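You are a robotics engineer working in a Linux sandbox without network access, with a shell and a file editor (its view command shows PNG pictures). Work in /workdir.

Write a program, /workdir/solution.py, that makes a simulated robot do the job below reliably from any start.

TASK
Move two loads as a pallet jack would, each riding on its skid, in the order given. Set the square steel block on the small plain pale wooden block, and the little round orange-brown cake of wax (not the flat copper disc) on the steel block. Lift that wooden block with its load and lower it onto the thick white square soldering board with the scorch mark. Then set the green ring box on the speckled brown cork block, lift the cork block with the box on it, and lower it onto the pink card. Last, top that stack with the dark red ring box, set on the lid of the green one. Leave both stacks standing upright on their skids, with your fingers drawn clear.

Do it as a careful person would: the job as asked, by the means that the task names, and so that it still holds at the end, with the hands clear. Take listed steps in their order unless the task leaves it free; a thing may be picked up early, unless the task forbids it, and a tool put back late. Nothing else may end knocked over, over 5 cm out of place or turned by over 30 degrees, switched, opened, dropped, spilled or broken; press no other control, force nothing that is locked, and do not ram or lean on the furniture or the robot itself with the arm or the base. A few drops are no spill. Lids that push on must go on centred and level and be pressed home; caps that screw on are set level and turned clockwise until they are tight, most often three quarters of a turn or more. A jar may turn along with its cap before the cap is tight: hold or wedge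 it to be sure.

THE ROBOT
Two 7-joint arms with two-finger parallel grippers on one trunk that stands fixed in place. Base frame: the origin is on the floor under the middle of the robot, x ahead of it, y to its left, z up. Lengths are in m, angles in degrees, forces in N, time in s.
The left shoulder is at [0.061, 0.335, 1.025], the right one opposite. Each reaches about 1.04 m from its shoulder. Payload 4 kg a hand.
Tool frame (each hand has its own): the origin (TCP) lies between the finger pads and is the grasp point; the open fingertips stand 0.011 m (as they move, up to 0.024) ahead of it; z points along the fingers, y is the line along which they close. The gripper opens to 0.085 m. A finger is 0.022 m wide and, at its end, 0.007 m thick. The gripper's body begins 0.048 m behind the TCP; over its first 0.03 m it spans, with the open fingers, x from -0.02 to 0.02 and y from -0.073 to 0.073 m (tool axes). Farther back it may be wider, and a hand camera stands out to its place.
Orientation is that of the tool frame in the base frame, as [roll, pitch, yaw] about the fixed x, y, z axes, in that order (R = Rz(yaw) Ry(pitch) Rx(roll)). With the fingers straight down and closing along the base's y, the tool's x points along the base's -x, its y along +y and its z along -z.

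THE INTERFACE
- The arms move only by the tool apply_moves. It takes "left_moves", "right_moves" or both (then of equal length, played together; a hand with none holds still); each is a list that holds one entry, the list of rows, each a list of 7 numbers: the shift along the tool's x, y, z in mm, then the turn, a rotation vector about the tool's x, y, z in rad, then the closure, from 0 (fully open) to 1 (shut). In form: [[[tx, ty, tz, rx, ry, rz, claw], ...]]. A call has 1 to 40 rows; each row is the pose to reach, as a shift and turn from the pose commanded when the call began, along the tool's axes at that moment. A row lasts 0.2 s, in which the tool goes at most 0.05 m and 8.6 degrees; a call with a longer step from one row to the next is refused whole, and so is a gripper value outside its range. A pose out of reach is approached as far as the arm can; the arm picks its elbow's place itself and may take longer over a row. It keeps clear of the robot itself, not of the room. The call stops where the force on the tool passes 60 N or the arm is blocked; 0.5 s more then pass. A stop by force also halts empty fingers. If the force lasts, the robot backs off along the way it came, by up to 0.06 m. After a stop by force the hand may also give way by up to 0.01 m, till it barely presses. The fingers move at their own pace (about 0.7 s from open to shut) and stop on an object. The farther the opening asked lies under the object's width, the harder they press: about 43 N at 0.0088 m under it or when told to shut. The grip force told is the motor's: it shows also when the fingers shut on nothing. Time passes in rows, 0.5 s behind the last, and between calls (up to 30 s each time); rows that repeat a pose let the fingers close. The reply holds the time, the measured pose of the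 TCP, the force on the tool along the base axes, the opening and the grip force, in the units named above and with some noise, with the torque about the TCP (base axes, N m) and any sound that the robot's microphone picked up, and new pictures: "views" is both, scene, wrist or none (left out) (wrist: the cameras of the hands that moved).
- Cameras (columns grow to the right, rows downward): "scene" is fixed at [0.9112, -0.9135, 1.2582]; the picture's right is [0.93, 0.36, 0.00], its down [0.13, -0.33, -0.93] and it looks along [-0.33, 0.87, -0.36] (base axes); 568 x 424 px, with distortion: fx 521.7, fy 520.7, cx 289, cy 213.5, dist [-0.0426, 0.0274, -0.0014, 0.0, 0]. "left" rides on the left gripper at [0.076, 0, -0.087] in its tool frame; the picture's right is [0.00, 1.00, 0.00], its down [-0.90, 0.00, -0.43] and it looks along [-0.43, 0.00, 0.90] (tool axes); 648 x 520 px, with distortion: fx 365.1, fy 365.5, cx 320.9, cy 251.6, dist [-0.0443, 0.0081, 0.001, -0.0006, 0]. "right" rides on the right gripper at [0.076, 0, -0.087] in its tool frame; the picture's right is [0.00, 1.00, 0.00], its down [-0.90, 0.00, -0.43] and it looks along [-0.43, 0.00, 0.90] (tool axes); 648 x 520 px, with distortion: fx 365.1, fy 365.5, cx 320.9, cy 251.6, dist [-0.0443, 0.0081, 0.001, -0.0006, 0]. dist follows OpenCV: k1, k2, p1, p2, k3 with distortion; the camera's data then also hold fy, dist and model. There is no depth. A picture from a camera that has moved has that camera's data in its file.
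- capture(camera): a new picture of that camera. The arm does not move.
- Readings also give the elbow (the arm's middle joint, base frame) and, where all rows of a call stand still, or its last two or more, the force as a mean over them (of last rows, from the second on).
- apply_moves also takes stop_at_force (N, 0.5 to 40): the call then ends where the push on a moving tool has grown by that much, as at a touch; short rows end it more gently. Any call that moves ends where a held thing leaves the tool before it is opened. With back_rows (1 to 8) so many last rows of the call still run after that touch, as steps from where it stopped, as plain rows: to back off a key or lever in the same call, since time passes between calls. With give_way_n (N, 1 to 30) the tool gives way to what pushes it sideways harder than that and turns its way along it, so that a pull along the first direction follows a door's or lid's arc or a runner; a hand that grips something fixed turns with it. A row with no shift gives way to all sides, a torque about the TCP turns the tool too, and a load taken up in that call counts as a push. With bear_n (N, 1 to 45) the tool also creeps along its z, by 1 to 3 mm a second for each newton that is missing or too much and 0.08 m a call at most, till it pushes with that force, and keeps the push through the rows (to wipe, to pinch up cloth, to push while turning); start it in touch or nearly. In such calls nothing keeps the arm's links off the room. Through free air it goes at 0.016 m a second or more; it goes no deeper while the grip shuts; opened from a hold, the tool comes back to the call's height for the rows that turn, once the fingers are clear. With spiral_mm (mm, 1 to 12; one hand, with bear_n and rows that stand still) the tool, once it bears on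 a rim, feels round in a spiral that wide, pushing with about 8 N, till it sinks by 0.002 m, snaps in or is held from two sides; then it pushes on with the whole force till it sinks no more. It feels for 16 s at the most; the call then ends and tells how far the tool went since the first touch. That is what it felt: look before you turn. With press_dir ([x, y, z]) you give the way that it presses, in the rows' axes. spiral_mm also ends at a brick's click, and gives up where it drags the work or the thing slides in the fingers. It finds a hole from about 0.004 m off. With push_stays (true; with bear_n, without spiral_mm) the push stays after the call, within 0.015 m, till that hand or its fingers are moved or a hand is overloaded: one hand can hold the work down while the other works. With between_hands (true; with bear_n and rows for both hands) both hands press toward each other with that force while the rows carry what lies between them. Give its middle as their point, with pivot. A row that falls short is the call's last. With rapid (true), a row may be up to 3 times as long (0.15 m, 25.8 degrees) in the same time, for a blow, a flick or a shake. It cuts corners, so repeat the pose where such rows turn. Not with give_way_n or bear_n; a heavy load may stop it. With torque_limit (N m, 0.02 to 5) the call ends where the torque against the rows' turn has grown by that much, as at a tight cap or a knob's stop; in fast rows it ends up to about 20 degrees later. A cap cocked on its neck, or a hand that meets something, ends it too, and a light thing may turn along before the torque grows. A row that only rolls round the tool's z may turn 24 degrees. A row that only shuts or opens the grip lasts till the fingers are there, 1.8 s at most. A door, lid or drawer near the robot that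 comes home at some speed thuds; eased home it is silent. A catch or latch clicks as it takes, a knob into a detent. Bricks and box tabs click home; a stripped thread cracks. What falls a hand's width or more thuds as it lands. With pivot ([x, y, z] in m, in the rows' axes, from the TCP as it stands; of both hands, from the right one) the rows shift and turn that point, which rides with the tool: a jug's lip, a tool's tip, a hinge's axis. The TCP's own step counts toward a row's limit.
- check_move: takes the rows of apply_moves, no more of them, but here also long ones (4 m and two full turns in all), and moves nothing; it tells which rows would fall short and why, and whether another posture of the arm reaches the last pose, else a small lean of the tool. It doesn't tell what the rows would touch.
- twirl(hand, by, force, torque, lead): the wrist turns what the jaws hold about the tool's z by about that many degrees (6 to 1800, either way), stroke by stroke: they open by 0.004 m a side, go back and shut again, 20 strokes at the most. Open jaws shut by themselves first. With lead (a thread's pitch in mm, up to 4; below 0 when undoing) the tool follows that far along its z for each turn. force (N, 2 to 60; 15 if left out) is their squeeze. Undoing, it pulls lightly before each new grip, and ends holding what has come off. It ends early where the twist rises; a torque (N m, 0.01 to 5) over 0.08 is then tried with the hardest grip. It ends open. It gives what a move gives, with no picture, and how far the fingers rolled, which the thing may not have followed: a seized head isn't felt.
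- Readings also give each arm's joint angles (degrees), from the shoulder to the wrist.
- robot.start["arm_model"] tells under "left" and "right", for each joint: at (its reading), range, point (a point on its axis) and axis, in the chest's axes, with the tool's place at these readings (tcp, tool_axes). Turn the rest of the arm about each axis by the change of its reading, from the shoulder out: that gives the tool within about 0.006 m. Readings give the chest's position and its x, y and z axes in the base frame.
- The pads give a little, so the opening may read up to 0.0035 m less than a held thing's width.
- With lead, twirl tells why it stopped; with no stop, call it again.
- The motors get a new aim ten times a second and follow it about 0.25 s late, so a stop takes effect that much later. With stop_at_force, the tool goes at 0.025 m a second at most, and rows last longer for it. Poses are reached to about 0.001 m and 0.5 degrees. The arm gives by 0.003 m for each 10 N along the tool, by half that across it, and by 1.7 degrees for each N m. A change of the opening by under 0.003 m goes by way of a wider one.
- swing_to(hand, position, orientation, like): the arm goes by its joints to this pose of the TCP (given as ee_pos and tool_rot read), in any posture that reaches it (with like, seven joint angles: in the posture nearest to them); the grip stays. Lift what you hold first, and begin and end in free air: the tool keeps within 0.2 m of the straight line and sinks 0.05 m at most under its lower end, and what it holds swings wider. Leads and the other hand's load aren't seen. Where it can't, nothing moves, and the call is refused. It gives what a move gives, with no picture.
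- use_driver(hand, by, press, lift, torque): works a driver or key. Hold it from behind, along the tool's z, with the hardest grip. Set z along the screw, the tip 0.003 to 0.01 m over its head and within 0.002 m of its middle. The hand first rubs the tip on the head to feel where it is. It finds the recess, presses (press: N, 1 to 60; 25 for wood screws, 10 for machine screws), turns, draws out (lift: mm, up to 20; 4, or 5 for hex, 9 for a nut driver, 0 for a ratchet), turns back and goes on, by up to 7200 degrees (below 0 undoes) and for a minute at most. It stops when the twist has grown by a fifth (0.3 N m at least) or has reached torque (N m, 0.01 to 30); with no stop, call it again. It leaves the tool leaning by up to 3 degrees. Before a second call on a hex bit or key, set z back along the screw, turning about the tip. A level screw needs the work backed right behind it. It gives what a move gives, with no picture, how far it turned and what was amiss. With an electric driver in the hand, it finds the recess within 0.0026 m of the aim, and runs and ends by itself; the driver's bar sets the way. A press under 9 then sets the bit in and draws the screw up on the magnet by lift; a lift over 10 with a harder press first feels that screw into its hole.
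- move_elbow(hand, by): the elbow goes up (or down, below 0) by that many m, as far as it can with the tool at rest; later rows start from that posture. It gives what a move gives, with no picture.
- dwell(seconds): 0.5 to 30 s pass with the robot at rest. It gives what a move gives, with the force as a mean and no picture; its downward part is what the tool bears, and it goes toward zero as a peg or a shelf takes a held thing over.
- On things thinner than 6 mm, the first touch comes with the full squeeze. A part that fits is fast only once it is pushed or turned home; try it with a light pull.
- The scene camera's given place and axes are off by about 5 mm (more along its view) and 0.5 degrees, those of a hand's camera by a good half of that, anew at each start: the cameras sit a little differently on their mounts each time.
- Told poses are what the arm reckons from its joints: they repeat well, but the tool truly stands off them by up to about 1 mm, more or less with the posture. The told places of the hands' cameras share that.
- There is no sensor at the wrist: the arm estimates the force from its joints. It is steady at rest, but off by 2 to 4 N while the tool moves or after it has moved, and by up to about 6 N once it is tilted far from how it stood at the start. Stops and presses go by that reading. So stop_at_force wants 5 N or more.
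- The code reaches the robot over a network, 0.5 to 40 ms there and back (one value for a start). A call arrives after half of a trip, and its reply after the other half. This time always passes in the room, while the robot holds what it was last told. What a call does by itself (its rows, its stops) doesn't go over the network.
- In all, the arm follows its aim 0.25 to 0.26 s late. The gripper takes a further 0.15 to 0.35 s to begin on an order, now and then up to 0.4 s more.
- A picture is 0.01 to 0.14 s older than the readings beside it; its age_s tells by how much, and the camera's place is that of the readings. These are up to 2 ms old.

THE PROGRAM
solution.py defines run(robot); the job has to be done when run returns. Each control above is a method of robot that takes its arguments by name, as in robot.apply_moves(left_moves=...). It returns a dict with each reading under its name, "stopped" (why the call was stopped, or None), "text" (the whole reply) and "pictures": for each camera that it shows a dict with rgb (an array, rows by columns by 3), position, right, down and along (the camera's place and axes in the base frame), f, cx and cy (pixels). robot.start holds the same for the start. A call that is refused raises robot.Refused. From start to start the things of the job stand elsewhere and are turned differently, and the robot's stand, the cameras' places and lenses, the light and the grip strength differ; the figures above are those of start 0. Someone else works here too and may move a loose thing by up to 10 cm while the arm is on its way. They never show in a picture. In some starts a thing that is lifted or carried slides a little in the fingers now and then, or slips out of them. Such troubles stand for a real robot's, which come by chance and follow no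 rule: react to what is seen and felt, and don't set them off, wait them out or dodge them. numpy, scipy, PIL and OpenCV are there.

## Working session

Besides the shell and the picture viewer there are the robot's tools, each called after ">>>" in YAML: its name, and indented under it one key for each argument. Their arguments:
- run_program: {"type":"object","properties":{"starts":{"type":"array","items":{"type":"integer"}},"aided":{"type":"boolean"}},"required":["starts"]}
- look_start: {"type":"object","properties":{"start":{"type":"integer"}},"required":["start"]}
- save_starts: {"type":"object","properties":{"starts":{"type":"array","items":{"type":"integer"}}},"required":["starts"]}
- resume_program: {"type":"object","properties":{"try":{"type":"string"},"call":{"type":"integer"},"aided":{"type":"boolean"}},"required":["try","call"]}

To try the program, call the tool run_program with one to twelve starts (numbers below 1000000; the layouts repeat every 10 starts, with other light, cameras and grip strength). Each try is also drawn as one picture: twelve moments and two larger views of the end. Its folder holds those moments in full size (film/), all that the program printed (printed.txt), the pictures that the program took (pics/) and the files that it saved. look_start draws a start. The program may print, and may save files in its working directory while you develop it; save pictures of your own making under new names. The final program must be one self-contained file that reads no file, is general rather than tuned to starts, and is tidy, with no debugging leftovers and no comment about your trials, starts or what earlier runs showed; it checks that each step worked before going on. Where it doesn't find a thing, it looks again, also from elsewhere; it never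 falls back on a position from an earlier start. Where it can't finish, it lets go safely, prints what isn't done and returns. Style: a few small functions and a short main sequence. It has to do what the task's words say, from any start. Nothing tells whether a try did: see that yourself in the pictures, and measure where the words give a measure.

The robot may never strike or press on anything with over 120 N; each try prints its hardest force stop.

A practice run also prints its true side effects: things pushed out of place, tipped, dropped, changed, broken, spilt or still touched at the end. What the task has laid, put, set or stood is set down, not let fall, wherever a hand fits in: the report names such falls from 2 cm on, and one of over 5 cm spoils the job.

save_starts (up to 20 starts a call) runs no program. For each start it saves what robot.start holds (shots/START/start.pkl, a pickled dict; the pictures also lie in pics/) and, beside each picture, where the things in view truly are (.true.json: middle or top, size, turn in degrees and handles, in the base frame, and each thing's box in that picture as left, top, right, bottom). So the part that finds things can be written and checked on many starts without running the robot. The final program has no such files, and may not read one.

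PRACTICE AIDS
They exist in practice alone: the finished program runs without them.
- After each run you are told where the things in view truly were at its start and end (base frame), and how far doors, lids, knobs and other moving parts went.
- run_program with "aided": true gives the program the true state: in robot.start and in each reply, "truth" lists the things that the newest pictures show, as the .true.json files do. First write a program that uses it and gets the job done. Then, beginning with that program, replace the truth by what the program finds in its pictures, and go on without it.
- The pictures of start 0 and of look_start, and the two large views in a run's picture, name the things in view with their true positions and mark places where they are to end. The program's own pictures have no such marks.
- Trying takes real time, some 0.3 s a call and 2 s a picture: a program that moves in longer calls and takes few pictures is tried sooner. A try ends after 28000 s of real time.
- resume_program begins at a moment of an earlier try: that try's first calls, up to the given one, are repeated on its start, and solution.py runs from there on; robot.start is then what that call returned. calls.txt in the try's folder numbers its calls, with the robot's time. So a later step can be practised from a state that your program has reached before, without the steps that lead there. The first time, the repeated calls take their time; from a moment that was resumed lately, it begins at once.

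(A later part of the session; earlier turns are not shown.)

>>> run_program:
  starts: [1,2,3,4,5,6,7,8,9]
  aided: true

```text
start 1: the program ran to its end; ended at 224 s after 89 calls; force stops 0; side effects: none; picture: runs/006_start1/film.png
truly, at the start (base frame, m): steel bench block middle [0.542, 0.421, 0.862], turned 130.0 degrees; wooden block middle [0.671, 0.286, 0.861], turned -16.0 degrees; beeswax cake middle [0.825, 0.117, 0.86], turned -161.0 degrees; steel bench block top [0.542, 0.421, 0.872], turned 122.0 degrees; soldering board top [0.751, -0.065, 0.868], turned -90.0 degrees; ring box middle [0.653, -0.371, 0.865], turned 14.0 degrees; sanding block middle [0.53, 0.128, 0.868], turned 82.0 degrees; index card middle [0.553, -0.13, 0.854], turned -26.0 degrees; ring box middle [0.641, -0.508, 0.865], turned 85.0 degrees; green ring box lid middle [0.653, -0.371, 0.885], turned to -0.0 degrees (shut 0.0, open 95.0); copper blank middle [0.57, -0.41, 0.854], turned -90.0 degrees; slate tile middle [0.742, -0.078, 0.855], turned -96.0 degrees; soldering board middle [0.751, -0.065, 0.862], turned -94.0 degrees; red ring box lid middle [0.641, -0.508, 0.885], turned to -0.0 degrees (shut 0.0, open 95.0)
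truly, at the end (base frame, m): steel bench block middle [0.752, -0.066, 0.893], turned 86.0 degrees; wooden block middle [0.751, -0.066, 0.876], turned -4.0 degrees; beeswax cake middle [0.752, -0.066, 0.91], turned -140.0 degrees; steel bench block top [0.752, -0.066, 0.903], turned 78.0 degrees; soldering board top [0.751, -0.065, 0.868], turned -90.0 degrees; ring box middle [0.554, -0.131, 0.897], turned 154.0 degrees; sanding block middle [0.554, -0.131, 0.87], turned 154.0 degrees; index card middle [0.553, -0.13, 0.854], turned -26.0 degrees; ring box middle [0.554, -0.131, 0.933], turned 64.0 degrees; green ring box lid middle [0.554, -0.131, 0.917], turned to -0.0 degrees (shut 0.0, open 95.0); copper blank middle [0.57, -0.41, 0.854], turned -90.0 degrees; copper tongs middle [0.541, -0.645, 0.858], turned -90.0 degrees; tongs leg middle [0.56, -0.639, 0.858], turned to -0.0 degrees (shut 0.0, open 10.0); bottle cap middle [0.7, -0.705, 0.979], turned -90.0 degrees; red ring box lid middle [0.554, -0.131, 0.953], turned to 0.0 degrees (shut 0.0, open 95.0); quench bowl middle [0.76, -0.44, 0.878], turned -90.0 degrees
truly, parts that move: green ring box lid turns from 0 (shut) to 95 (open) degrees: -0 at the start, -0 to -0 on the way, -0 at the end; red ring box lid turns from 0 (shut) to 95 (open) degrees: -0 at the start, -0 to -0 on the way, 0 at the end; tongs leg turns from 0 (shut) to 10 (open) degrees: -0 at the start, -0 to -0 on the way, -0 at the end; findings box catch turns from 0 (shut) to 80 (open) degrees: -0 at the start, -0 to -0 on the way, -0 at the end; igniter button slides from 0 (shut) to 5 (open) mm: -0 at the start, -0 to -0 on the way, -0 at the end; findings box lid turns from 0 (shut) to 100 (open) degrees: -0 at the start, -0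 to -0 on the way, -0 at the end

start 2: the program ran to its end; ended at 215 s after 89 calls; force stops 0; side effects: none; picture: runs/006_start2/film.png
truly, at the start (base frame, m): steel bench block middle [0.505, 0.395, 0.862], turned -87.0 degrees; wooden block middle [0.604, 0.352, 0.861], turned -103.0 degrees; beeswax cake middle [0.498, 0.246, 0.86], turned 128.0 degrees; steel bench block top [0.505, 0.395, 0.872], turned -95.0 degrees; soldering board top [0.751, -0.015, 0.868], turned -90.0 degrees; ring box middle [0.577, -0.274, 0.865], turned 155.0 degrees; sanding block middle [0.54, 0.036, 0.868], turned -12.0 degrees; index card middle [0.639, -0.435, 0.854], turned 90.0 degrees; ring box middle [0.548, -0.444, 0.865], turned -126.0 degrees; green ring box lid middle [0.577, -0.274, 0.885], turned to -0.0 degrees (shut 0.0, open 95.0); copper blank middle [0.57, -0.36, 0.854], turned -90.0 degrees; red ring box lid middle [0.548, -0.444, 0.885], turned to -0.0 degrees (shut 0.0, open 95.0); small cup middle [0.736, 0.182, 0.866], turned -90.0 degrees; polishing point middle [0.759, 0.15, 0.86], turned -82.0 degrees; soldering board middle [0.751, -0.015, 0.862], turned -94.0 degrees; slate tile middle [0.742, -0.028, 0.855], turned -96.0 degrees
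truly, at the end (base frame, m): steel bench block middle [0.752, -0.015, 0.893], turned 177.0 degrees; wooden block middle [0.751, -0.015, 0.876], turned 176.0 degrees; beeswax cake middle [0.752, -0.016, 0.91], turned 57.0 degrees; steel bench block top [0.752, -0.015, 0.903], turned 169.0 degrees; soldering board top [0.751, -0.015, 0.868], turned -90.0 degrees; ring box middle [0.64, -0.435, 0.897], turned 90.0 degrees; sanding block middle [0.639, -0.435, 0.87], turned -90.0 degrees; index card middle [0.639, -0.435, 0.854], turned 90.0 degrees; ring box middle [0.641, -0.435, 0.933], turned -90.0 degrees; green ring box lid middle [0.64, -0.435, 0.917], turned to -0.0 degrees (shut 0.0, open 95.0); red ring box lid middle [0.641, -0.435, 0.953], turned to -0.0 degrees (shut 0.0, open 95.0); copper blank middle [0.57, -0.36, 0.854], turned -90.0 degrees; copper tongs middle [0.541, -0.595, 0.858], turned -90.0 degrees; tongs leg middle [0.56, -0.589, 0.858], turned to -0.0 degrees (shut 0.0, open 10.0); bottle cap middle [0.7, -0.655, 0.979], turned -90.0 degrees; cleaning solution bottle middle [0.7, -0.655, 0.918], turned -90.0 degrees
truly, parts that move: green ring box lid turns from 0 (shut) to 95 (open) degrees: -0 at the start, -0 to -0 on the way, -0 at the end; red ring box lid turns from 0 (shut) to 95 (open) degrees: -0 at the start, -0 to -0 on the way, -0 at the end; tongs leg turns from 0 (shut) to 10 (open) degrees: -0 at the start, -0 to -0 on the way, -0 at the end; findings box catch turns from 0 (shut) to 80 (open) degrees: -0 at the start, -0 to -0 on the way, -0 at the end; igniter button slides from 0 (shut) to 5 (open) mm: -0 at the start, -0 to -0 on the way, -0 at the end; findings box lid turns from 0 (shut) to 100 (open) degrees: -0 at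 the start, -0 to -0 on the way, -0 at the end

start 3: the program ran to its end; ended at 218 s after 89 calls; force stops 0; side effects: none; picture: runs/006_start3/film.png
truly, at the start (base frame, m): steel bench block middle [0.574, 0.343, 0.862], turned -47.0 degrees; wooden block middle [0.679, 0.151, 0.861], turned -83.0 degrees; beeswax cake middle [0.707, 0.368, 0.86], turned 177.0 degrees; steel bench block top [0.574, 0.343, 0.872], turned -55.0 degrees; soldering board top [0.801, -0.065, 0.868], turned -90.0 degrees; ring box middle [0.622, -0.185, 0.865], turned -111.0 degrees; sanding block middle [0.577, 0.021, 0.868], turned 77.0 degrees; index card middle [0.71, -0.29, 0.854], turned 0.0 degrees; ring box middle [0.615, -0.339, 0.865], turned -12.0 degrees; green ring box lid middle [0.622, -0.185, 0.885], turned to -0.0 degrees (shut 0.0, open 95.0); red ring box lid middle [0.615, -0.339, 0.885], turned to -0.0 degrees (shut 0.0, open 95.0); copper blank middle [0.62, -0.41, 0.854], turned -90.0 degrees; slate tile middle [0.792, -0.078, 0.855], turned -96.0 degrees; soldering board middle [0.801, -0.065, 0.862], turned -94.0 degrees; quench bowl middle [0.81, -0.44, 0.878], turned -90.0 degrees
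truly, at the end (base frame, m): steel bench block middle [0.801, -0.065, 0.893], turned -4.0 degrees; wooden block middle [0.801, -0.066, 0.876], turned -4.0 degrees; beeswax cake middle [0.801, -0.066, 0.91], turned -110.0 degrees; steel bench block top [0.801, -0.065, 0.903], turned -12.0 degrees; soldering board top [0.801, -0.065, 0.868], turned -90.0 degrees; ring box middle [0.711, -0.291, 0.897], turned -180.0 degrees; sanding block middle [0.711, -0.29, 0.87], turned 0.0 degrees; index card middle [0.71, -0.29, 0.854], turned 0.0 degrees; ring box middle [0.711, -0.291, 0.933], turned 0.0 degrees; green ring box lid middle [0.711, -0.291, 0.917], turned to -0.0 degrees (shut 0.0, open 95.0); copper blank middle [0.62, -0.41, 0.854], turned -90.0 degrees; red ring box lid middle [0.711, -0.291, 0.953], turned to -0.0 degrees (shut 0.0, open 95.0); copper tongs middle [0.591, -0.645, 0.858], turned -90.0 degrees; tongs leg middle [0.61, -0.639, 0.858], turned to -0.0 degrees (shut 0.0, open 10.0); bottle cap middle [0.75, -0.705, 0.979], turned -90.0 degrees; quench bowl middle [0.81, -0.44, 0.878], turned -90.0 degrees
truly, parts that move: green ring box lid turns from 0 (shut) to 95 (open) degrees: -0 at the start, -0 to -0 on the way, -0 at the end; red ring box lid turns from 0 (shut) to 95 (open) degrees: -0 at the start, -0 to -0 on the way, -0 at the end; tongs leg turns from 0 (shut) to 10 (open) degrees: -0 at the start, -0 to -0 on the way, -0 at the end; findings box catch turns from 0 (shut) to 80 (open) degrees: -0 at the start, -0 to -0 on the way, -0 at the end; findings box lid turns from 0 (shut) to 100 (open) degrees: -0 at the start, -0 to -0 on the way, -0 at the end; igniter button slides from 0 (shut) to 5 (open) mm: -0 at the start, -0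 to -0 on the way, -0 at the end; gas slider slides from 0 (shut) to 8 (open) mm: 0 at the start, 0 to 0 on the way, 0 at the end

start 4: the program ran to its end; ended at 225 s after 95 calls; force stops 0; side effects: none; picture: runs/006_start4/film.png
truly, at the start (base frame, m): steel bench block middle [0.722, 0.441, 0.862], turned 94.0 degrees; wooden block middle [0.717, 0.24, 0.861], turned -117.0 degrees; beeswax cake middle [0.634, 0.248, 0.86], turned 2.0 degrees; steel bench block top [0.722, 0.441, 0.872], turned 86.0 degrees; soldering board top [0.801, -0.115, 0.868], turned -90.0 degrees; ring box middle [0.556, -0.189, 0.865], turned -68.0 degrees; sanding block middle [0.588, -0.092, 0.868], turned -172.0 degrees; index card middle [0.692, -0.338, 0.854], turned -172.0 degrees; ring box middle [0.684, -0.447, 0.865], turned 114.0 degrees; green ring box lid middle [0.556, -0.189, 0.885], turned to -0.0 degrees (shut 0.0, open 95.0); copper blank middle [0.62, -0.46, 0.854], turned -90.0 degrees; red ring box lid middle [0.684, -0.447, 0.885], turned to -0.0 degrees (shut 0.0, open 95.0); slate tile middle [0.792, -0.128, 0.855], turned -96.0 degrees; soldering board middle [0.801, -0.115, 0.862], turned -94.0 degrees; small cup middle [0.786, 0.082, 0.866], turned -90.0 degrees; quench bowl middle [0.81, -0.49, 0.878], turned -90.0 degrees
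truly, at the end (base frame, m): steel bench block middle [0.8, -0.117, 0.893], turned -3.0 degrees; wooden block middle [0.8, -0.115, 0.876], turned 177.0 degrees; beeswax cake middle [0.799, -0.117, 0.91], turned -64.0 degrees; steel bench block top [0.8, -0.117, 0.903], turned -11.0 degrees; soldering board top [0.801, -0.115, 0.868], turned -90.0 degrees; ring box middle [0.692, -0.338, 0.897], turned -81.0 degrees; sanding block middle [0.693, -0.338, 0.87], turned -171.0 degrees; index card middle [0.692, -0.338, 0.854], turned -172.0 degrees; ring box middle [0.691, -0.339, 0.933], turned 99.0 degrees; green ring box lid middle [0.692, -0.338, 0.917], turned to -0.0 degrees (shut 0.0, open 95.0); red ring box lid middle [0.691, -0.339, 0.953], turned to -0.0 degrees (shut 0.0, open 95.0); copper blank middle [0.62, -0.46, 0.854], turned -90.0 degrees; copper tongs middle [0.591, -0.695, 0.858], turned -90.0 degrees; tongs leg middle [0.61, -0.689, 0.858], turned to -0.0 degrees (shut 0.0, open 10.0); quench bowl middle [0.81, -0.49, 0.878], turned -90.0 degrees
truly, parts that move: green ring box lid turns from 0 (shut) to 95 (open) degrees: -0 at the start, -0 to -0 on the way, -0 at the end; red ring box lid turns from 0 (shut) to 95 (open) degrees: -0 at the start, -0 to -0 on the way, -0 at the end; tongs leg turns from 0 (shut) to 10 (open) degrees: -0 at the start, -0 to -0 on the way, -0 at the end; findings box catch turns from 0 (shut) to 80 (open) degrees: -0 at the start, -0 to -0 on the way, -0 at the end; findings box lid turns from 0 (shut) to 100 (open) degrees: -0 at the start, -0 to -0 on the way, -0 at the end; igniter button slides from 0 (shut) to 5 (open) mm: -0 at the start, -0 to -0 on the way, -0 at the end
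TROUBLE moved

start 5: the program ran to its end; ended at 234 s after 95 calls; force stops 0; side effects: none; picture: runs/006_start5/film.png
truly, at the start (base frame, m): steel bench block middle [0.799, 0.216, 0.862], turned 154.0 degrees; wooden block middle [0.631, 0.184, 0.861], turned 43.0 degrees; beeswax cake middle [0.71, 0.338, 0.86], turned 163.0 degrees; steel bench block top [0.799, 0.216, 0.872], turned 146.0 degrees; soldering board top [0.801, -0.065, 0.868], turned -90.0 degrees; ring box middle [0.613, -0.218, 0.865], turned -75.0 degrees; sanding block middle [0.591, -0.113, 0.868], turned 93.0 degrees; index card middle [0.767, -0.328, 0.854], turned -3.0 degrees; ring box middle [0.557, -0.499, 0.865], turned -76.0 degrees; green ring box lid middle [0.613, -0.218, 0.885], turned to -0.0 degrees (shut 0.0, open 95.0); copper blank middle [0.62, -0.41, 0.854], turned -90.0 degrees; red ring box lid middle [0.557, -0.499, 0.885], turned to -0.0 degrees (shut 0.0, open 95.0)
truly, at the end (base frame, m): steel bench block middle [0.802, -0.065, 0.893], turned 86.0 degrees; wooden block middle [0.801, -0.065, 0.876], turned -4.0 degrees; beeswax cake middle [0.802, -0.065, 0.91], turned 102.0 degrees; steel bench block top [0.802, -0.065, 0.903], turned 78.0 degrees; soldering board top [0.801, -0.065, 0.868], turned -90.0 degrees; ring box middle [0.767, -0.327, 0.897], turned -94.0 degrees; sanding block middle [0.768, -0.327, 0.87], turned -3.0 degrees; index card middle [0.767, -0.328, 0.854], turned -3.0 degrees; ring box middle [0.768, -0.327, 0.933], turned -95.0 degrees; green ring box lid middle [0.767, -0.327, 0.917], turned to -0.0 degrees (shut 0.0, open 95.0); copper blank middle [0.62, -0.41, 0.854], turned -90.0 degrees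; copper tongs middle [0.591, -0.645, 0.858], turned -90.0 degrees; tongs leg middle [0.61, -0.639, 0.858], turned to -0.0 degrees (shut 0.0, open 10.0); red ring box lid middle [0.768, -0.327, 0.953], turned to -0.0 degrees (shut 0.0, open 95.0); quench bowl middle [0.81, -0.44, 0.878], turned -90.0 degrees
truly, parts that move: green ring box lid turns from 0 (shut) to 95 (open) degrees: -0 at the start, -0 to -0 on the way, -0 at the end; red ring box lid turns from 0 (shut) to 95 (open) degrees: -0 at the start, -0 to -0 on the way, -0 at the end; tongs leg turns from 0 (shut) to 10 (open) degrees: -0 at the start, -0 to -0 on the way, -0 at the end; findings box catch turns from 0 (shut) to 80 (open) degrees: -0 at the start, -0 to -0 on the way, -0 at the end; findings box lid turns from 0 (shut) to 100 (open) degrees: -0 at the start, -0 to -0 on the way, -0 at the end; igniter button slides from 0 (shut) to 5 (open) mm: -0 at the start, -0 to -0 on the way, -0 at the end
TROUBLE moved

start 6: the program ran to its end; ended at 215 s after 89 calls; force stops 0; side effects: none; picture: runs/006_start6/film.png
truly, at the start (base frame, m): steel bench block middle [0.695, 0.39, 0.862], turned -141.0 degrees; wooden block middle [0.652, 0.225, 0.861], turned 89.0 degrees; beeswax cake middle [0.751, 0.303, 0.86], turned 29.0 degrees; steel bench block top [0.695, 0.39, 0.872], turned -149.0 degrees; soldering board top [0.751, -0.015, 0.868], turned -90.0 degrees; ring box middle [0.519, -0.352, 0.865], turned 65.0 degrees; sanding block middle [0.564, 0.005, 0.868], turned -67.0 degrees; index card middle [0.561, -0.128, 0.856], turned -166.0 degrees; ring box middle [0.653, -0.328, 0.865], turned 153.0 degrees; green ring box lid middle [0.519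, -0.352, 0.885], turned to -0.0 degrees (shut 0.0, open 95.0); copper blank middle [0.57, -0.36, 0.854], turned -90.0 degrees; red ring box lid middle [0.653, -0.328, 0.885], turned to -0.0 degrees (shut 0.0, open 95.0); small cup middle [0.736, 0.182, 0.866], turned -90.0 degrees; polishing point middle [0.759, 0.15, 0.86], turned -82.0 degrees; soldering board middle [0.751, -0.015, 0.862], turned -94.0 degrees; slate tile middle [0.742, -0.028, 0.855], turned -95.0 degrees
truly, at the end (base frame, m): steel bench block middle [0.751, -0.014, 0.893], turned -94.0 degrees; wooden block middle [0.75, -0.014, 0.876], turned 177.0 degrees; beeswax cake middle [0.75, -0.014, 0.91], turned 115.0 degrees; steel bench block top [0.751, -0.014, 0.903], turned -102.0 degrees; soldering board top [0.751, -0.015, 0.868], turned -90.0 degrees; ring box middle [0.561, -0.128, 0.899], turned 14.0 degrees; sanding block middle [0.562, -0.128, 0.872], turned -167.0 degrees; index card middle [0.561, -0.127, 0.856], turned -167.0 degrees; ring box middle [0.561, -0.128, 0.934], turned -166.0 degrees; green ring box lid middle [0.56, -0.128, 0.918], turned to -0.0 degrees (shut 0.0, open 95.0); copper blank middle [0.57, -0.36, 0.854], turned -90.0 degrees; copper tongs middle [0.541, -0.595, 0.858], turned -90.0 degrees; tongs leg middle [0.56, -0.589, 0.858], turned to -0.0 degrees (shut 0.0, open 10.0); bottle cap middle [0.7, -0.655, 0.979], turned -90.0 degrees; red ring box lid middle [0.56, -0.128, 0.954], turned to -0.0 degrees (shut 0.0, open 95.0); cleaning solution bottle middle [0.7, -0.655, 0.918], turned -90.0 degrees
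truly, parts that move: green ring box lid turns from 0 (shut) to 95 (open) degrees: -0 at the start, -0 to 0.1 on the way, -0 at the end; red ring box lid turns from 0 (shut) to 95 (open) degrees: -0 at the start, -0 to -0 on the way, -0 at the end; tongs leg turns from 0 (shut) to 10 (open) degrees: -0 at the start, -0 to -0 on the way, -0 at the end; findings box catch turns from 0 (shut) to 80 (open) degrees: -0 at the start, -0 to -0 on the way, -0 at the end; igniter button slides from 0 (shut) to 5 (open) mm: -0 at the start, -0 to -0 on the way, -0 at the end; findings box lid turns from 0 (shut) to 100 (open) degrees: -0 at the start, -0 to -0 on the way, -0 at the end

start 7: the program ran to its end; ended at 215 s after 89 calls; force stops 0; side effects: none; picture: runs/006_start7/film.png
truly, at the start (base frame, m): steel bench block middle [0.523, 0.316, 0.862], turned -170.0 degrees; wooden block middle [0.665, 0.284, 0.861], turned 37.0 degrees; beeswax cake middle [0.655, 0.117, 0.86], turned -17.0 degrees; steel bench block top [0.523, 0.316, 0.872], turned -178.0 degrees; soldering board top [0.751, -0.065, 0.868], turned -90.0 degrees; ring box middle [0.583, -0.007, 0.865], turned -88.0 degrees; sanding block middle [0.544, 0.098, 0.868], turned -152.0 degrees; index card middle [0.651, -0.293, 0.856], turned -160.0 degrees; ring box middle [0.523, -0.095, 0.865], turned 165.0 degrees; green ring box lid middle [0.583, -0.007, 0.885], turned to -0.0 degrees (shut 0.0, open 95.0); red ring box lid middle [0.523, -0.095, 0.885], turned to -0.0 degrees (shut 0.0, open 95.0); slate tile middle [0.742, -0.078, 0.855], turned -96.0 degrees; soldering board middle [0.751, -0.065, 0.862], turned -94.0 degrees; copper blank middle [0.57,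 -0.41, 0.854], turned -90.0 degrees; small cup middle [0.736, 0.132, 0.866], turned -90.0 degrees; polishing point middle [0.759, 0.1, 0.86], turned -82.0 degrees
truly, at the end (base frame, m): steel bench block middle [0.751, -0.065, 0.893], turned 176.0 degrees; wooden block middle [0.751, -0.065, 0.876], turned -4.0 degrees; beeswax cake middle [0.75, -0.065, 0.91], turned -48.0 degrees; steel bench block top [0.751, -0.065, 0.903], turned 168.0 degrees; soldering board top [0.751, -0.065, 0.868], turned -90.0 degrees; ring box middle [0.65, -0.295, 0.898], turned -70.0 degrees; sanding block middle [0.651, -0.294, 0.871], turned -160.0 degrees; index card middle [0.65, -0.294, 0.856], turned -162.0 degrees; ring box middle [0.649, -0.295, 0.934], turned -159.0 degrees; green ring box lid middle [0.65, -0.295, 0.918], turned to -0.0 degrees (shut 0.0, open 95.0); red ring box lid middle [0.649, -0.295, 0.954], turned to -0.0 degrees (shut 0.0, open 95.0); copper blank middle [0.57, -0.41, 0.854], turned -90.0 degrees; copper tongs middle [0.541, -0.645, 0.858], turned -90.0 degrees; tongs leg middle [0.56, -0.639, 0.858], turned to -0.0 degrees (shut 0.0, open 10.0); bottle cap middle [0.7, -0.705, 0.979], turned -90.0 degrees; quench bowl middle [0.76, -0.44, 0.878], turned -90.0 degrees
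truly, parts that move: green ring box lid turns from 0 (shut) to 95 (open) degrees: -0 at the start, -0 to -0 on the way, -0 at the end; red ring box lid turns from 0 (shut) to 95 (open) degrees: -0 at the start, -0 to -0 on the way, -0 at the end; tongs leg turns from 0 (shut) to 10 (open) degrees: -0 at the start, -0 to -0 on the way, -0 at the end; findings box catch turns from 0 (shut) to 80 (open) degrees: -0 at the start, -0 to -0 on the way, -0 at the end; findings box lid turns from 0 (shut) to 100 (open) degrees: -0 at the start, -0 to -0 on the way, -0 at the end

start 8: the program ran to its end; ended at 218 s after 89 calls; force stops 0; side effects: none; picture: runs/006_start8/film.png
truly, at the start (base frame, m): steel bench block middle [0.603, 0.445, 0.862], turned -157.0 degrees; wooden block middle [0.67, 0.184, 0.861], turned -110.0 degrees; beeswax cake middle [0.839, 0.364, 0.86], turned 81.0 degrees; steel bench block top [0.603, 0.445, 0.872], turned -165.0 degrees; soldering board top [0.801, -0.065, 0.868], turned -90.0 degrees; ring box middle [0.551, -0.133, 0.865], turned -85.0 degrees; sanding block middle [0.594, -0.015, 0.868], turned 87.0 degrees; index card middle [0.628, -0.492, 0.854], turned 177.0 degrees; ring box middle [0.632, -0.196, 0.865], turned -125.0 degrees; green ring box lid middle [0.551, -0.133, 0.885], turned to -0.0 degrees (shut 0.0, open 95.0); red ring box lid middle [0.632, -0.196, 0.885], turned to -0.0 degrees (shut 0.0, open 95.0)
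truly, at the end (base frame, m): steel bench block middle [0.8, -0.065, 0.893], turned 85.0 degrees; wooden block middle [0.8, -0.065, 0.876], turned 175.0 degrees; beeswax cake middle [0.799, -0.066, 0.91], turned -4.0 degrees; steel bench block top [0.8, -0.065, 0.903], turned 77.0 degrees; soldering board top [0.801, -0.065, 0.868], turned -90.0 degrees; ring box middle [0.628, -0.493, 0.897], turned 177.0 degrees; sanding block middle [0.628, -0.492, 0.87], turned -3.0 degrees; index card middle [0.628, -0.492, 0.854], turned 177.0 degrees; ring box middle [0.628, -0.493, 0.933], turned -94.0 degrees; green ring box lid middle [0.628, -0.493, 0.917], turned to -0.0 degrees (shut 0.0, open 95.0); red ring box lid middle [0.628, -0.493, 0.953], turned to -0.0 degrees (shut 0.0, open 95.0); copper blank middle [0.62, -0.41, 0.854], turned -90.0 degrees; copper tongs middle [0.591, -0.645, 0.858], turned -90.0 degrees; tongs leg middle [0.61, -0.639, 0.858], turned to -0.0 degrees (shut 0.0, open 10.0); bottle cap middle [0.75, -0.705, 0.979], turned -90.0 degrees; quench bowl middle [0.81, -0.44, 0.878], turned -90.0 degrees
truly, parts that move: green ring box lid turns from 0 (shut) to 95 (open) degrees: -0 at the start, -0 to -0 on the way, -0 at the end; red ring box lid turns from 0 (shut) to 95 (open) degrees: -0 at the start, -0 to -0 on the way, -0 at the end; tongs leg turns from 0 (shut) to 10 (open) degrees: -0 at the start, -0 to -0 on the way, -0 at the end; findings box catch turns from 0 (shut) to 80 (open) degrees: -0 at the start, -0 to -0 on the way, -0 at the end; findings box lid turns from 0 (shut) to 100 (open) degrees: -0 at the start, -0 to -0 on the way, -0 at the end

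start 9: the program ran to its end; ended at 218 s after 89 calls; force stops 0; side effects: none; picture: runs/006_start9/film.png
truly, at the start (base frame, m): steel bench block middle [0.794, 0.258, 0.862], turned 165.0 degrees; wooden block middle [0.627, 0.065, 0.861], turned 54.0 degrees; beeswax cake middle [0.87, 0.139, 0.86], turned -133.0 degrees; steel bench block top [0.794, 0.258, 0.872], turned 157.0 degrees; soldering board top [0.851, -0.115, 0.868], turned -90.0 degrees; ring box middle [0.603, -0.192, 0.865], turned 74.0 degrees; sanding block middle [0.628, -0.047, 0.868], turned 175.0 degrees; index card middle [0.829, -0.348, 0.856], turned -29.0 degrees; ring box middle [0.678, -0.376, 0.865], turned 9.0 degrees; green ring box lid middle [0.603, -0.192, 0.885], turned to -0.0 degrees (shut 0.0, open 95.0); red ring box lid middle [0.678, -0.376, 0.885], turned to -0.0 degrees (shut 0.0, open 95.0)
truly, at the end (base frame, m): steel bench block middle [0.851, -0.114, 0.893], turned 86.0 degrees; wooden block middle [0.852, -0.114, 0.876], turned -4.0 degrees; beeswax cake middle [0.851, -0.115, 0.91], turned 162.0 degrees; steel bench block top [0.851, -0.114, 0.903], turned 78.0 degrees; soldering board top [0.851, -0.115, 0.868], turned -90.0 degrees; ring box middle [0.831, -0.347, 0.899], turned 61.0 degrees; sanding block middle [0.829, -0.348, 0.872], turned 152.0 degrees; index card middle [0.83, -0.348, 0.856], turned -28.0 degrees; ring box middle [0.832, -0.347, 0.934], turned -29.0 degrees; green ring box lid middle [0.831, -0.347, 0.919], turned to -0.0 degrees (shut 0.0, open 95.0); copper blank middle [0.67, -0.46, 0.854], turned -90.0 degrees; copper tongs middle [0.641, -0.695, 0.858], turned -90.0 degrees; tongs leg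 middle [0.66, -0.689, 0.858], turned to -0.0 degrees (shut 0.0, open 10.0); red ring box lid middle [0.832, -0.347, 0.954], turned to -0.0 degrees (shut 0.0, open 95.0)
truly, parts that move: green ring box lid turns from 0 (shut) to 95 (open) degrees: -0 at the start, -0 to -0 on the way, -0 at the end; red ring box lid turns from 0 (shut) to 95 (open) degrees: -0 at the start, -0 to -0 on the way, -0 at the end; tongs leg turns from 0 (shut) to 10 (open) degrees: -0 at the start, -0 to -0 on the way, -0 at the end; findings box catch turns from 0 (shut) to 80 (open) degrees: -0 at the start, -0 to -0 on the way, -0 at the end; findings box lid turns from 0 (shut) to 100 (open) degrees: -0 at the start, -0 to -0 on the way, -0 at the end; igniter button slides from 0 (shut) to 5 (open) mm: -0 at the start, -0 to -0 on the way, -0 at the end
```

```bash
cd /workdir; for s in 4 5; do grep -B5 -A7 TROUBLE runs/006_start$s/debug.txt | cut -c1-170 | grep -v "^{"; echo; done; grep -h "^plan" runs/006*/debug.txt | awk '{print $2,$4,$5,$NF, $(NF-1)}' | tr '\n' ';' ; grep -h inhand runs/006*/debug.txt | tr -d '[]' | awk '{if ($2*$2+$3*$3+$4*$4>5) print}' | head; grep -c "short" runs/006*/debug.txt; grep -h "force\|sound\|heard" runs/006*/debug.txt | cut -c1-200 | head -5
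```

```text
  124.7 right None err [ 1.2 -0.7  0. ] -0.1 0.4 F [-1.3, 0.6, 0.2] w 0.085 0.0  []
plan green cork left 0.79 [  0.554  -0.185   0.885 -68.     25.   ] [  0.587  -0.088   0.915 -82.     25.   ]
  130.2 left high green err [ 0.4  0.5 -1.2] 0.4 -0.1 F [0.2, -1.3, -0.7] w 0.0846 0.0  []
  131.8 left hover green err [0.3 0.  0.4] -0.3 0.0 F [1.5, -2.0, -0.1] w 0.0741 0.1  []
      moved green [  0.556  -0.189   0.853 -68.      0.   ] [  0.603  -0.23    0.853 -69.      0.   ]
TROUBLE moved
  grip 0.0853 0.0846 0.0 [1.1, -2.1, -0.3] None
  134.8 left after err [-0.1 -0.6  0.4] 0.0 0.0 F [0.1, -2.9, -0.4] w 0.0846 0.1  []
  140.3 left None err [ 2.7  1.  -1.8] -0.2 0.0 F [-0.1, -2.8, -1.4] w 0.0846 0.1  []
plan green cork right 0.06 [ 0.602 -0.23   0.883 21.     5.   ] [ 0.587 -0.092  0.913  8.     5.   ]
  143.5 right high green err [-2.   0.9 -1.3] 0.1 -0.1 F [-0.5, 0.6, -0.5] w 0.085 0.0  []
  145.0 right hover green err [-0.4 -0.3  0.3] 0.1 -0.1 F [-0.7, 0.8, -0.2] w 0.0741 0.1  []

  37.4 right survey err [-0.3  0.5 -0.8] 0.0 0.1 F [-1.7, 0.2, 1.3] w 0.0853 0.1  []
plan steel wood left 0.86 [  0.796   0.217   0.879 -26.     25.   ] [  0.629   0.186   0.895 -47.     25.   ]
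  41.2 left high steel err [ 0.2 -0.3  0.5] 0.5 0.3 F [0.8, -0.4, 1.4] w 0.0853 0.2  []
  43.0 left hover steel err [0.1 1.1 0.3] -0.2 -0.2 F [0.4, -0.2, -2.9] w 0.0853 0.0  []
      moved steel [  0.799    0.216    0.8525 154.       0.    ] [  0.8      0.267    0.8525 153.       0.    ]
TROUBLE moved
  grip 0.0853 0.0853 0.1 [0.1, -0.3, -2.6] None
  45.7 left after err [-0.1 -0.8 -0.9] 0.0 -0.1 F [1.0, -1.1, -1.7] w 0.0853 0.1  []
  49.7 left None err [0.3 1.  0.3] 0.0 0.4 F [1.1, 0.4, -0.5] w 0.0853 0.1  []
plan steel wood left 0.86 [  0.797   0.268   0.879 -27.     25.   ] [  0.629   0.186   0.895 -47.     25.   ]
  53.7 left high steel err [-1.1 -0.2 -2. ] 0.2 -0.2 F [1.3, 0.8, -1.4] w 0.0853 0.0  []
  55.5 left hover steel err [-0.1  0.8 -0.5] -0.3 -0.2 F [2.3, -1.3, -0.7] w 0.0853 0.0  []

steel left 0.26 ] 5.;wax left 1.05 ] 35.;wood left 1.5 ] 35.;green right 0.67 ] 15.;cork left 1.0 ] 15.;red right 0.23 ] 5.;steel left 0.03 ] 0.;wax left 0.01 ] 0.;wood left 2.0 3.00e+01] -4.00e+00;green right 0.38 ] 10.;cork right 4.88 ] 0.;red right 0.16 ] 5.;steel left 0.41 ] 10.;wax left 0.19 ] 15.;wood left 2.86 ] 45.;green right 0.48 ] 10.;cork right 0.58 ] 10.;red right 0.26 ] 15.;steel left 0.28 ] 15.;wax left 0.22 ] 15.;wood right 2.73 ] 50.;green left 0.79 ] 25.;green right 0.06 ] 5.;cork right 0.11 ] 10.;red right 0.31 ] 15.;steel left 0.86 ] 25.;steel left 0.86 ] 25.;wax left 0.13 ] 10.;wood right 1.37 ] 35.;green right 0.84 ] 0.;cork right 1.24 ] 20.;red right 0.68 ] 25.;steel left 0.28 ] 10.;wax left 0.32 ] 15.;wood left 2.09 3.00e+01] -4.00e+00;green right 0.21 5.00e+00] 2.30e+01;cork right 1.05 ] 0.;red right 0.16 ] 5.;steel left 0.23 ] 5.;wax left 0.09 ] 10.;wood left 1.77 ] 35.;green right 0.31 ] 15.;cork right 0.18 ] 10.;red right 0.29 ] 5.;steel left 0.18 ] 10.;wax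 left 0.88 ] 30.;wood right 1.91 ] 40.;green right 0.25 ] 10.;cork right 0.75 ] 10.;red right 0.29 ] 5.;steel left 0.6 ] 25.;wax left 1.42 ] 40.;wood right 1.77 ] 40.;green right 0.35 ] 10.;cork right 1.32 ] 30.;red right 1.51 ] 35.;    inhand -0.7  0.3 -5.8 -4.  2.
    inhand -1.7  1.9 -0.2 10.  0.
runs/006_start1/debug.txt:0
runs/006_start2/debug.txt:0
runs/006_start3/debug.txt:0
runs/006_start4/debug.txt:0
runs/006_start5/debug.txt:0
runs/006_start6/debug.txt:0
runs/006_start7/debug.txt:0
runs/006_start8/debug.txt:0
runs/006_start9/debug.txt:0
  128.6 right None err [0.  0.2 2.3] -0.4 0.1 F [-1.1, -2.3, -3.3] w 0.0698 25.0 stopped in row 14 (right hand): the force on the tool changed by as much as was asked; the commanded pose now lies on t
  57.6 left None err [0.1 0.3 2.4] -0.2 0.1 F [-0.4, 1.2, -3.6] w 0.0639 26.6 stopped in row 14 (left hand): the force on the tool changed by as much as was asked; the commanded pose now lies on the r
  180.3 right None err [ 0.3 -0.3  2.4] 0.2 -0.2 F [0.1, -2.5, 3.3] w 0.0619 26.5 stopped in row 14 (right hand): the force on the tool changed by as much as was asked; the commanded pose now lies on 
```

```bash
cd /workdir; cp solution.py dev/aided.py; cat > dev/data.py <<'E'
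import pickle,glob,cv2,numpy as np
def load(run):
    L=pickle.load(open(f'/workdir/runs/{run}/log.pkl','rb'))
    for e in L: e['pic']['rgb']=cv2.imdecode(e['pic']['rgb'],1)
    return L
def sheet(ims,cols,path,scale=1):
    ims=[cv2.resize(i,None,fx=scale,fy=scale,interpolation=cv2.INTER_AREA) for i in ims]
    while len(ims)%cols: ims.append(ims[0]*0)
    cv2.imwrite(path,np.vstack([np.hstack(ims[i:i+cols]) for i in range(0,len(ims),cols)])[:,:,::-1])
def label(im,t):
    im=im.copy(); cv2.putText(im,t,(8,30),0,0.9,(0,0,255),2); return im
E
cd dev; python3 -c "
from data import *
L=load('006_start8')
sheet([label(e['pic']['rgb'],e['tag']) for e in L[8:32]],6,'a.png',0.48)
"
```

```text
(no output)
```

View /workdir/dev/a.png

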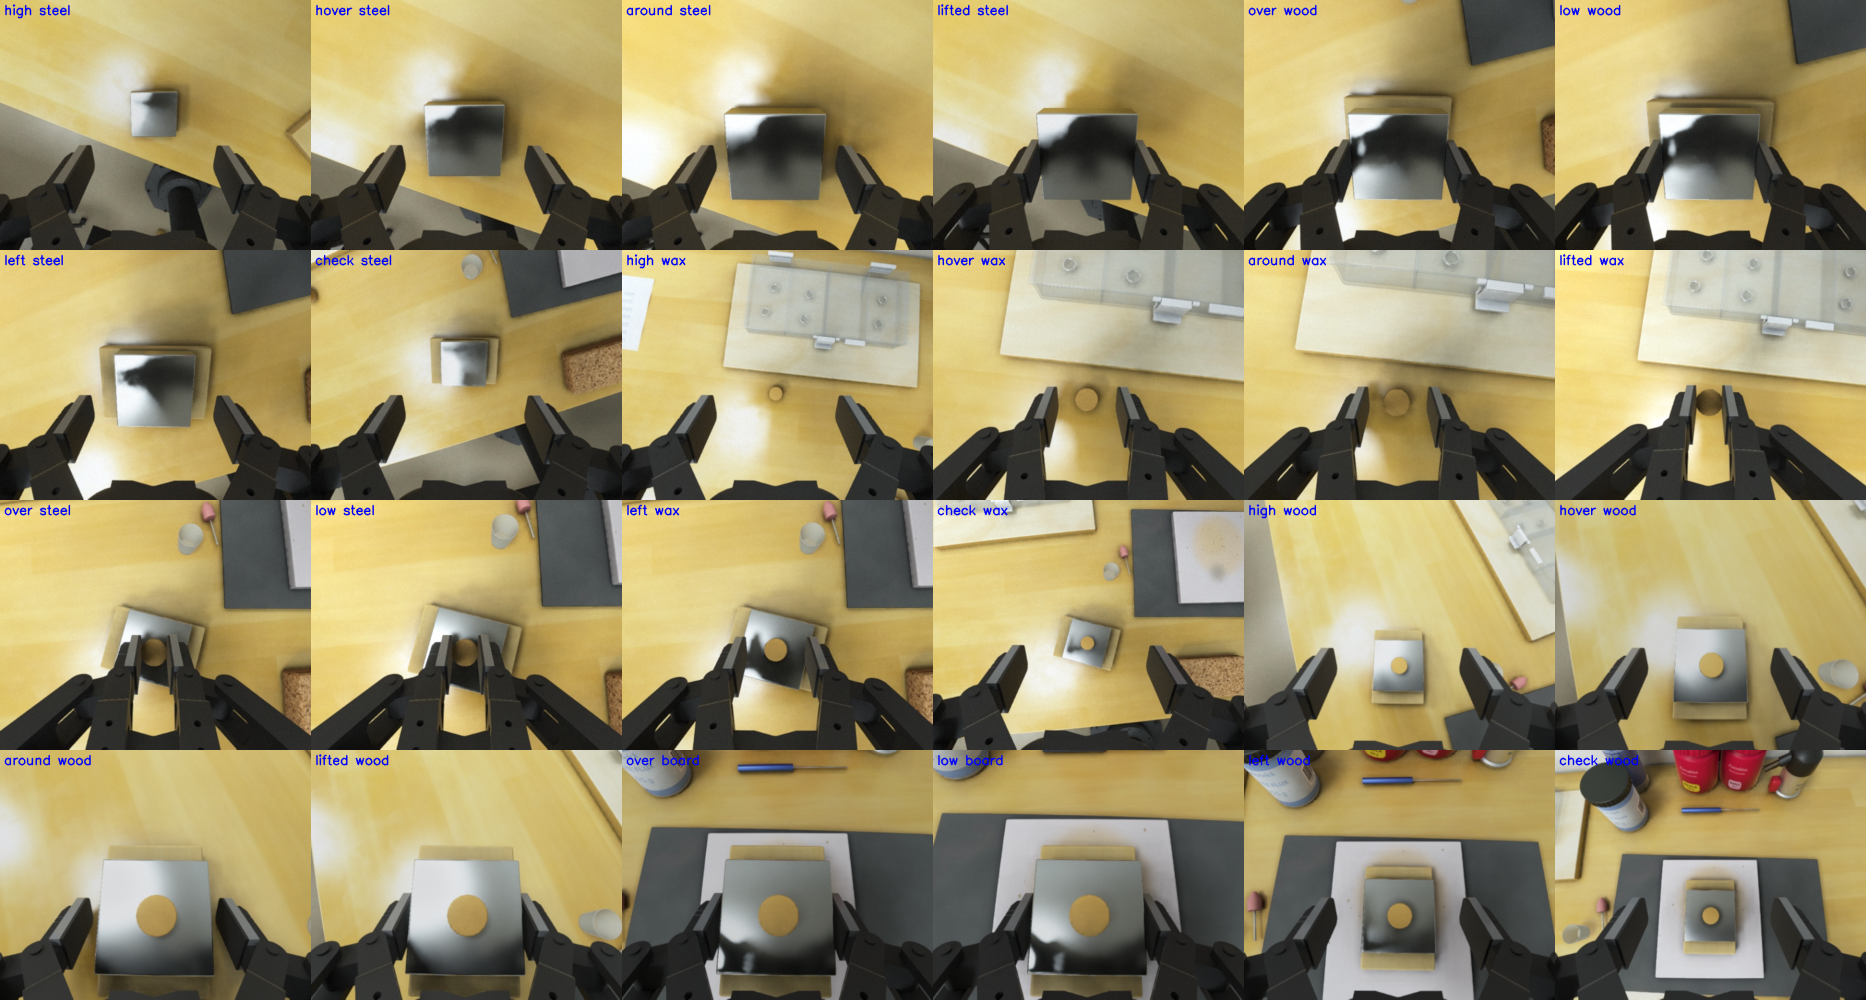

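```bash
cd /workdir/dev; python3 -c "
from data import *
ims=[]
for s in (2,6,9):
    L=load('006_start%d'%s)
    ims+=[label(L[i]['pic']['rgb'],str(s)) for i in (0,1,2,3)]
L=load('006_start5')
ims+=[label(L[i]['pic']['rgb'],'5r') for i in (4,5,6,7)]
sheet(ims,4,'a.png',0.6)
L=load('006_start5')
sheet([label(e['pic']['rgb'],e['tag']) for e in L[-24:] if e['tag'].split()[0] in ('high','hover','around','over','left','check')],6,'b.png',0.42)
"
```

```text
(no output)
```

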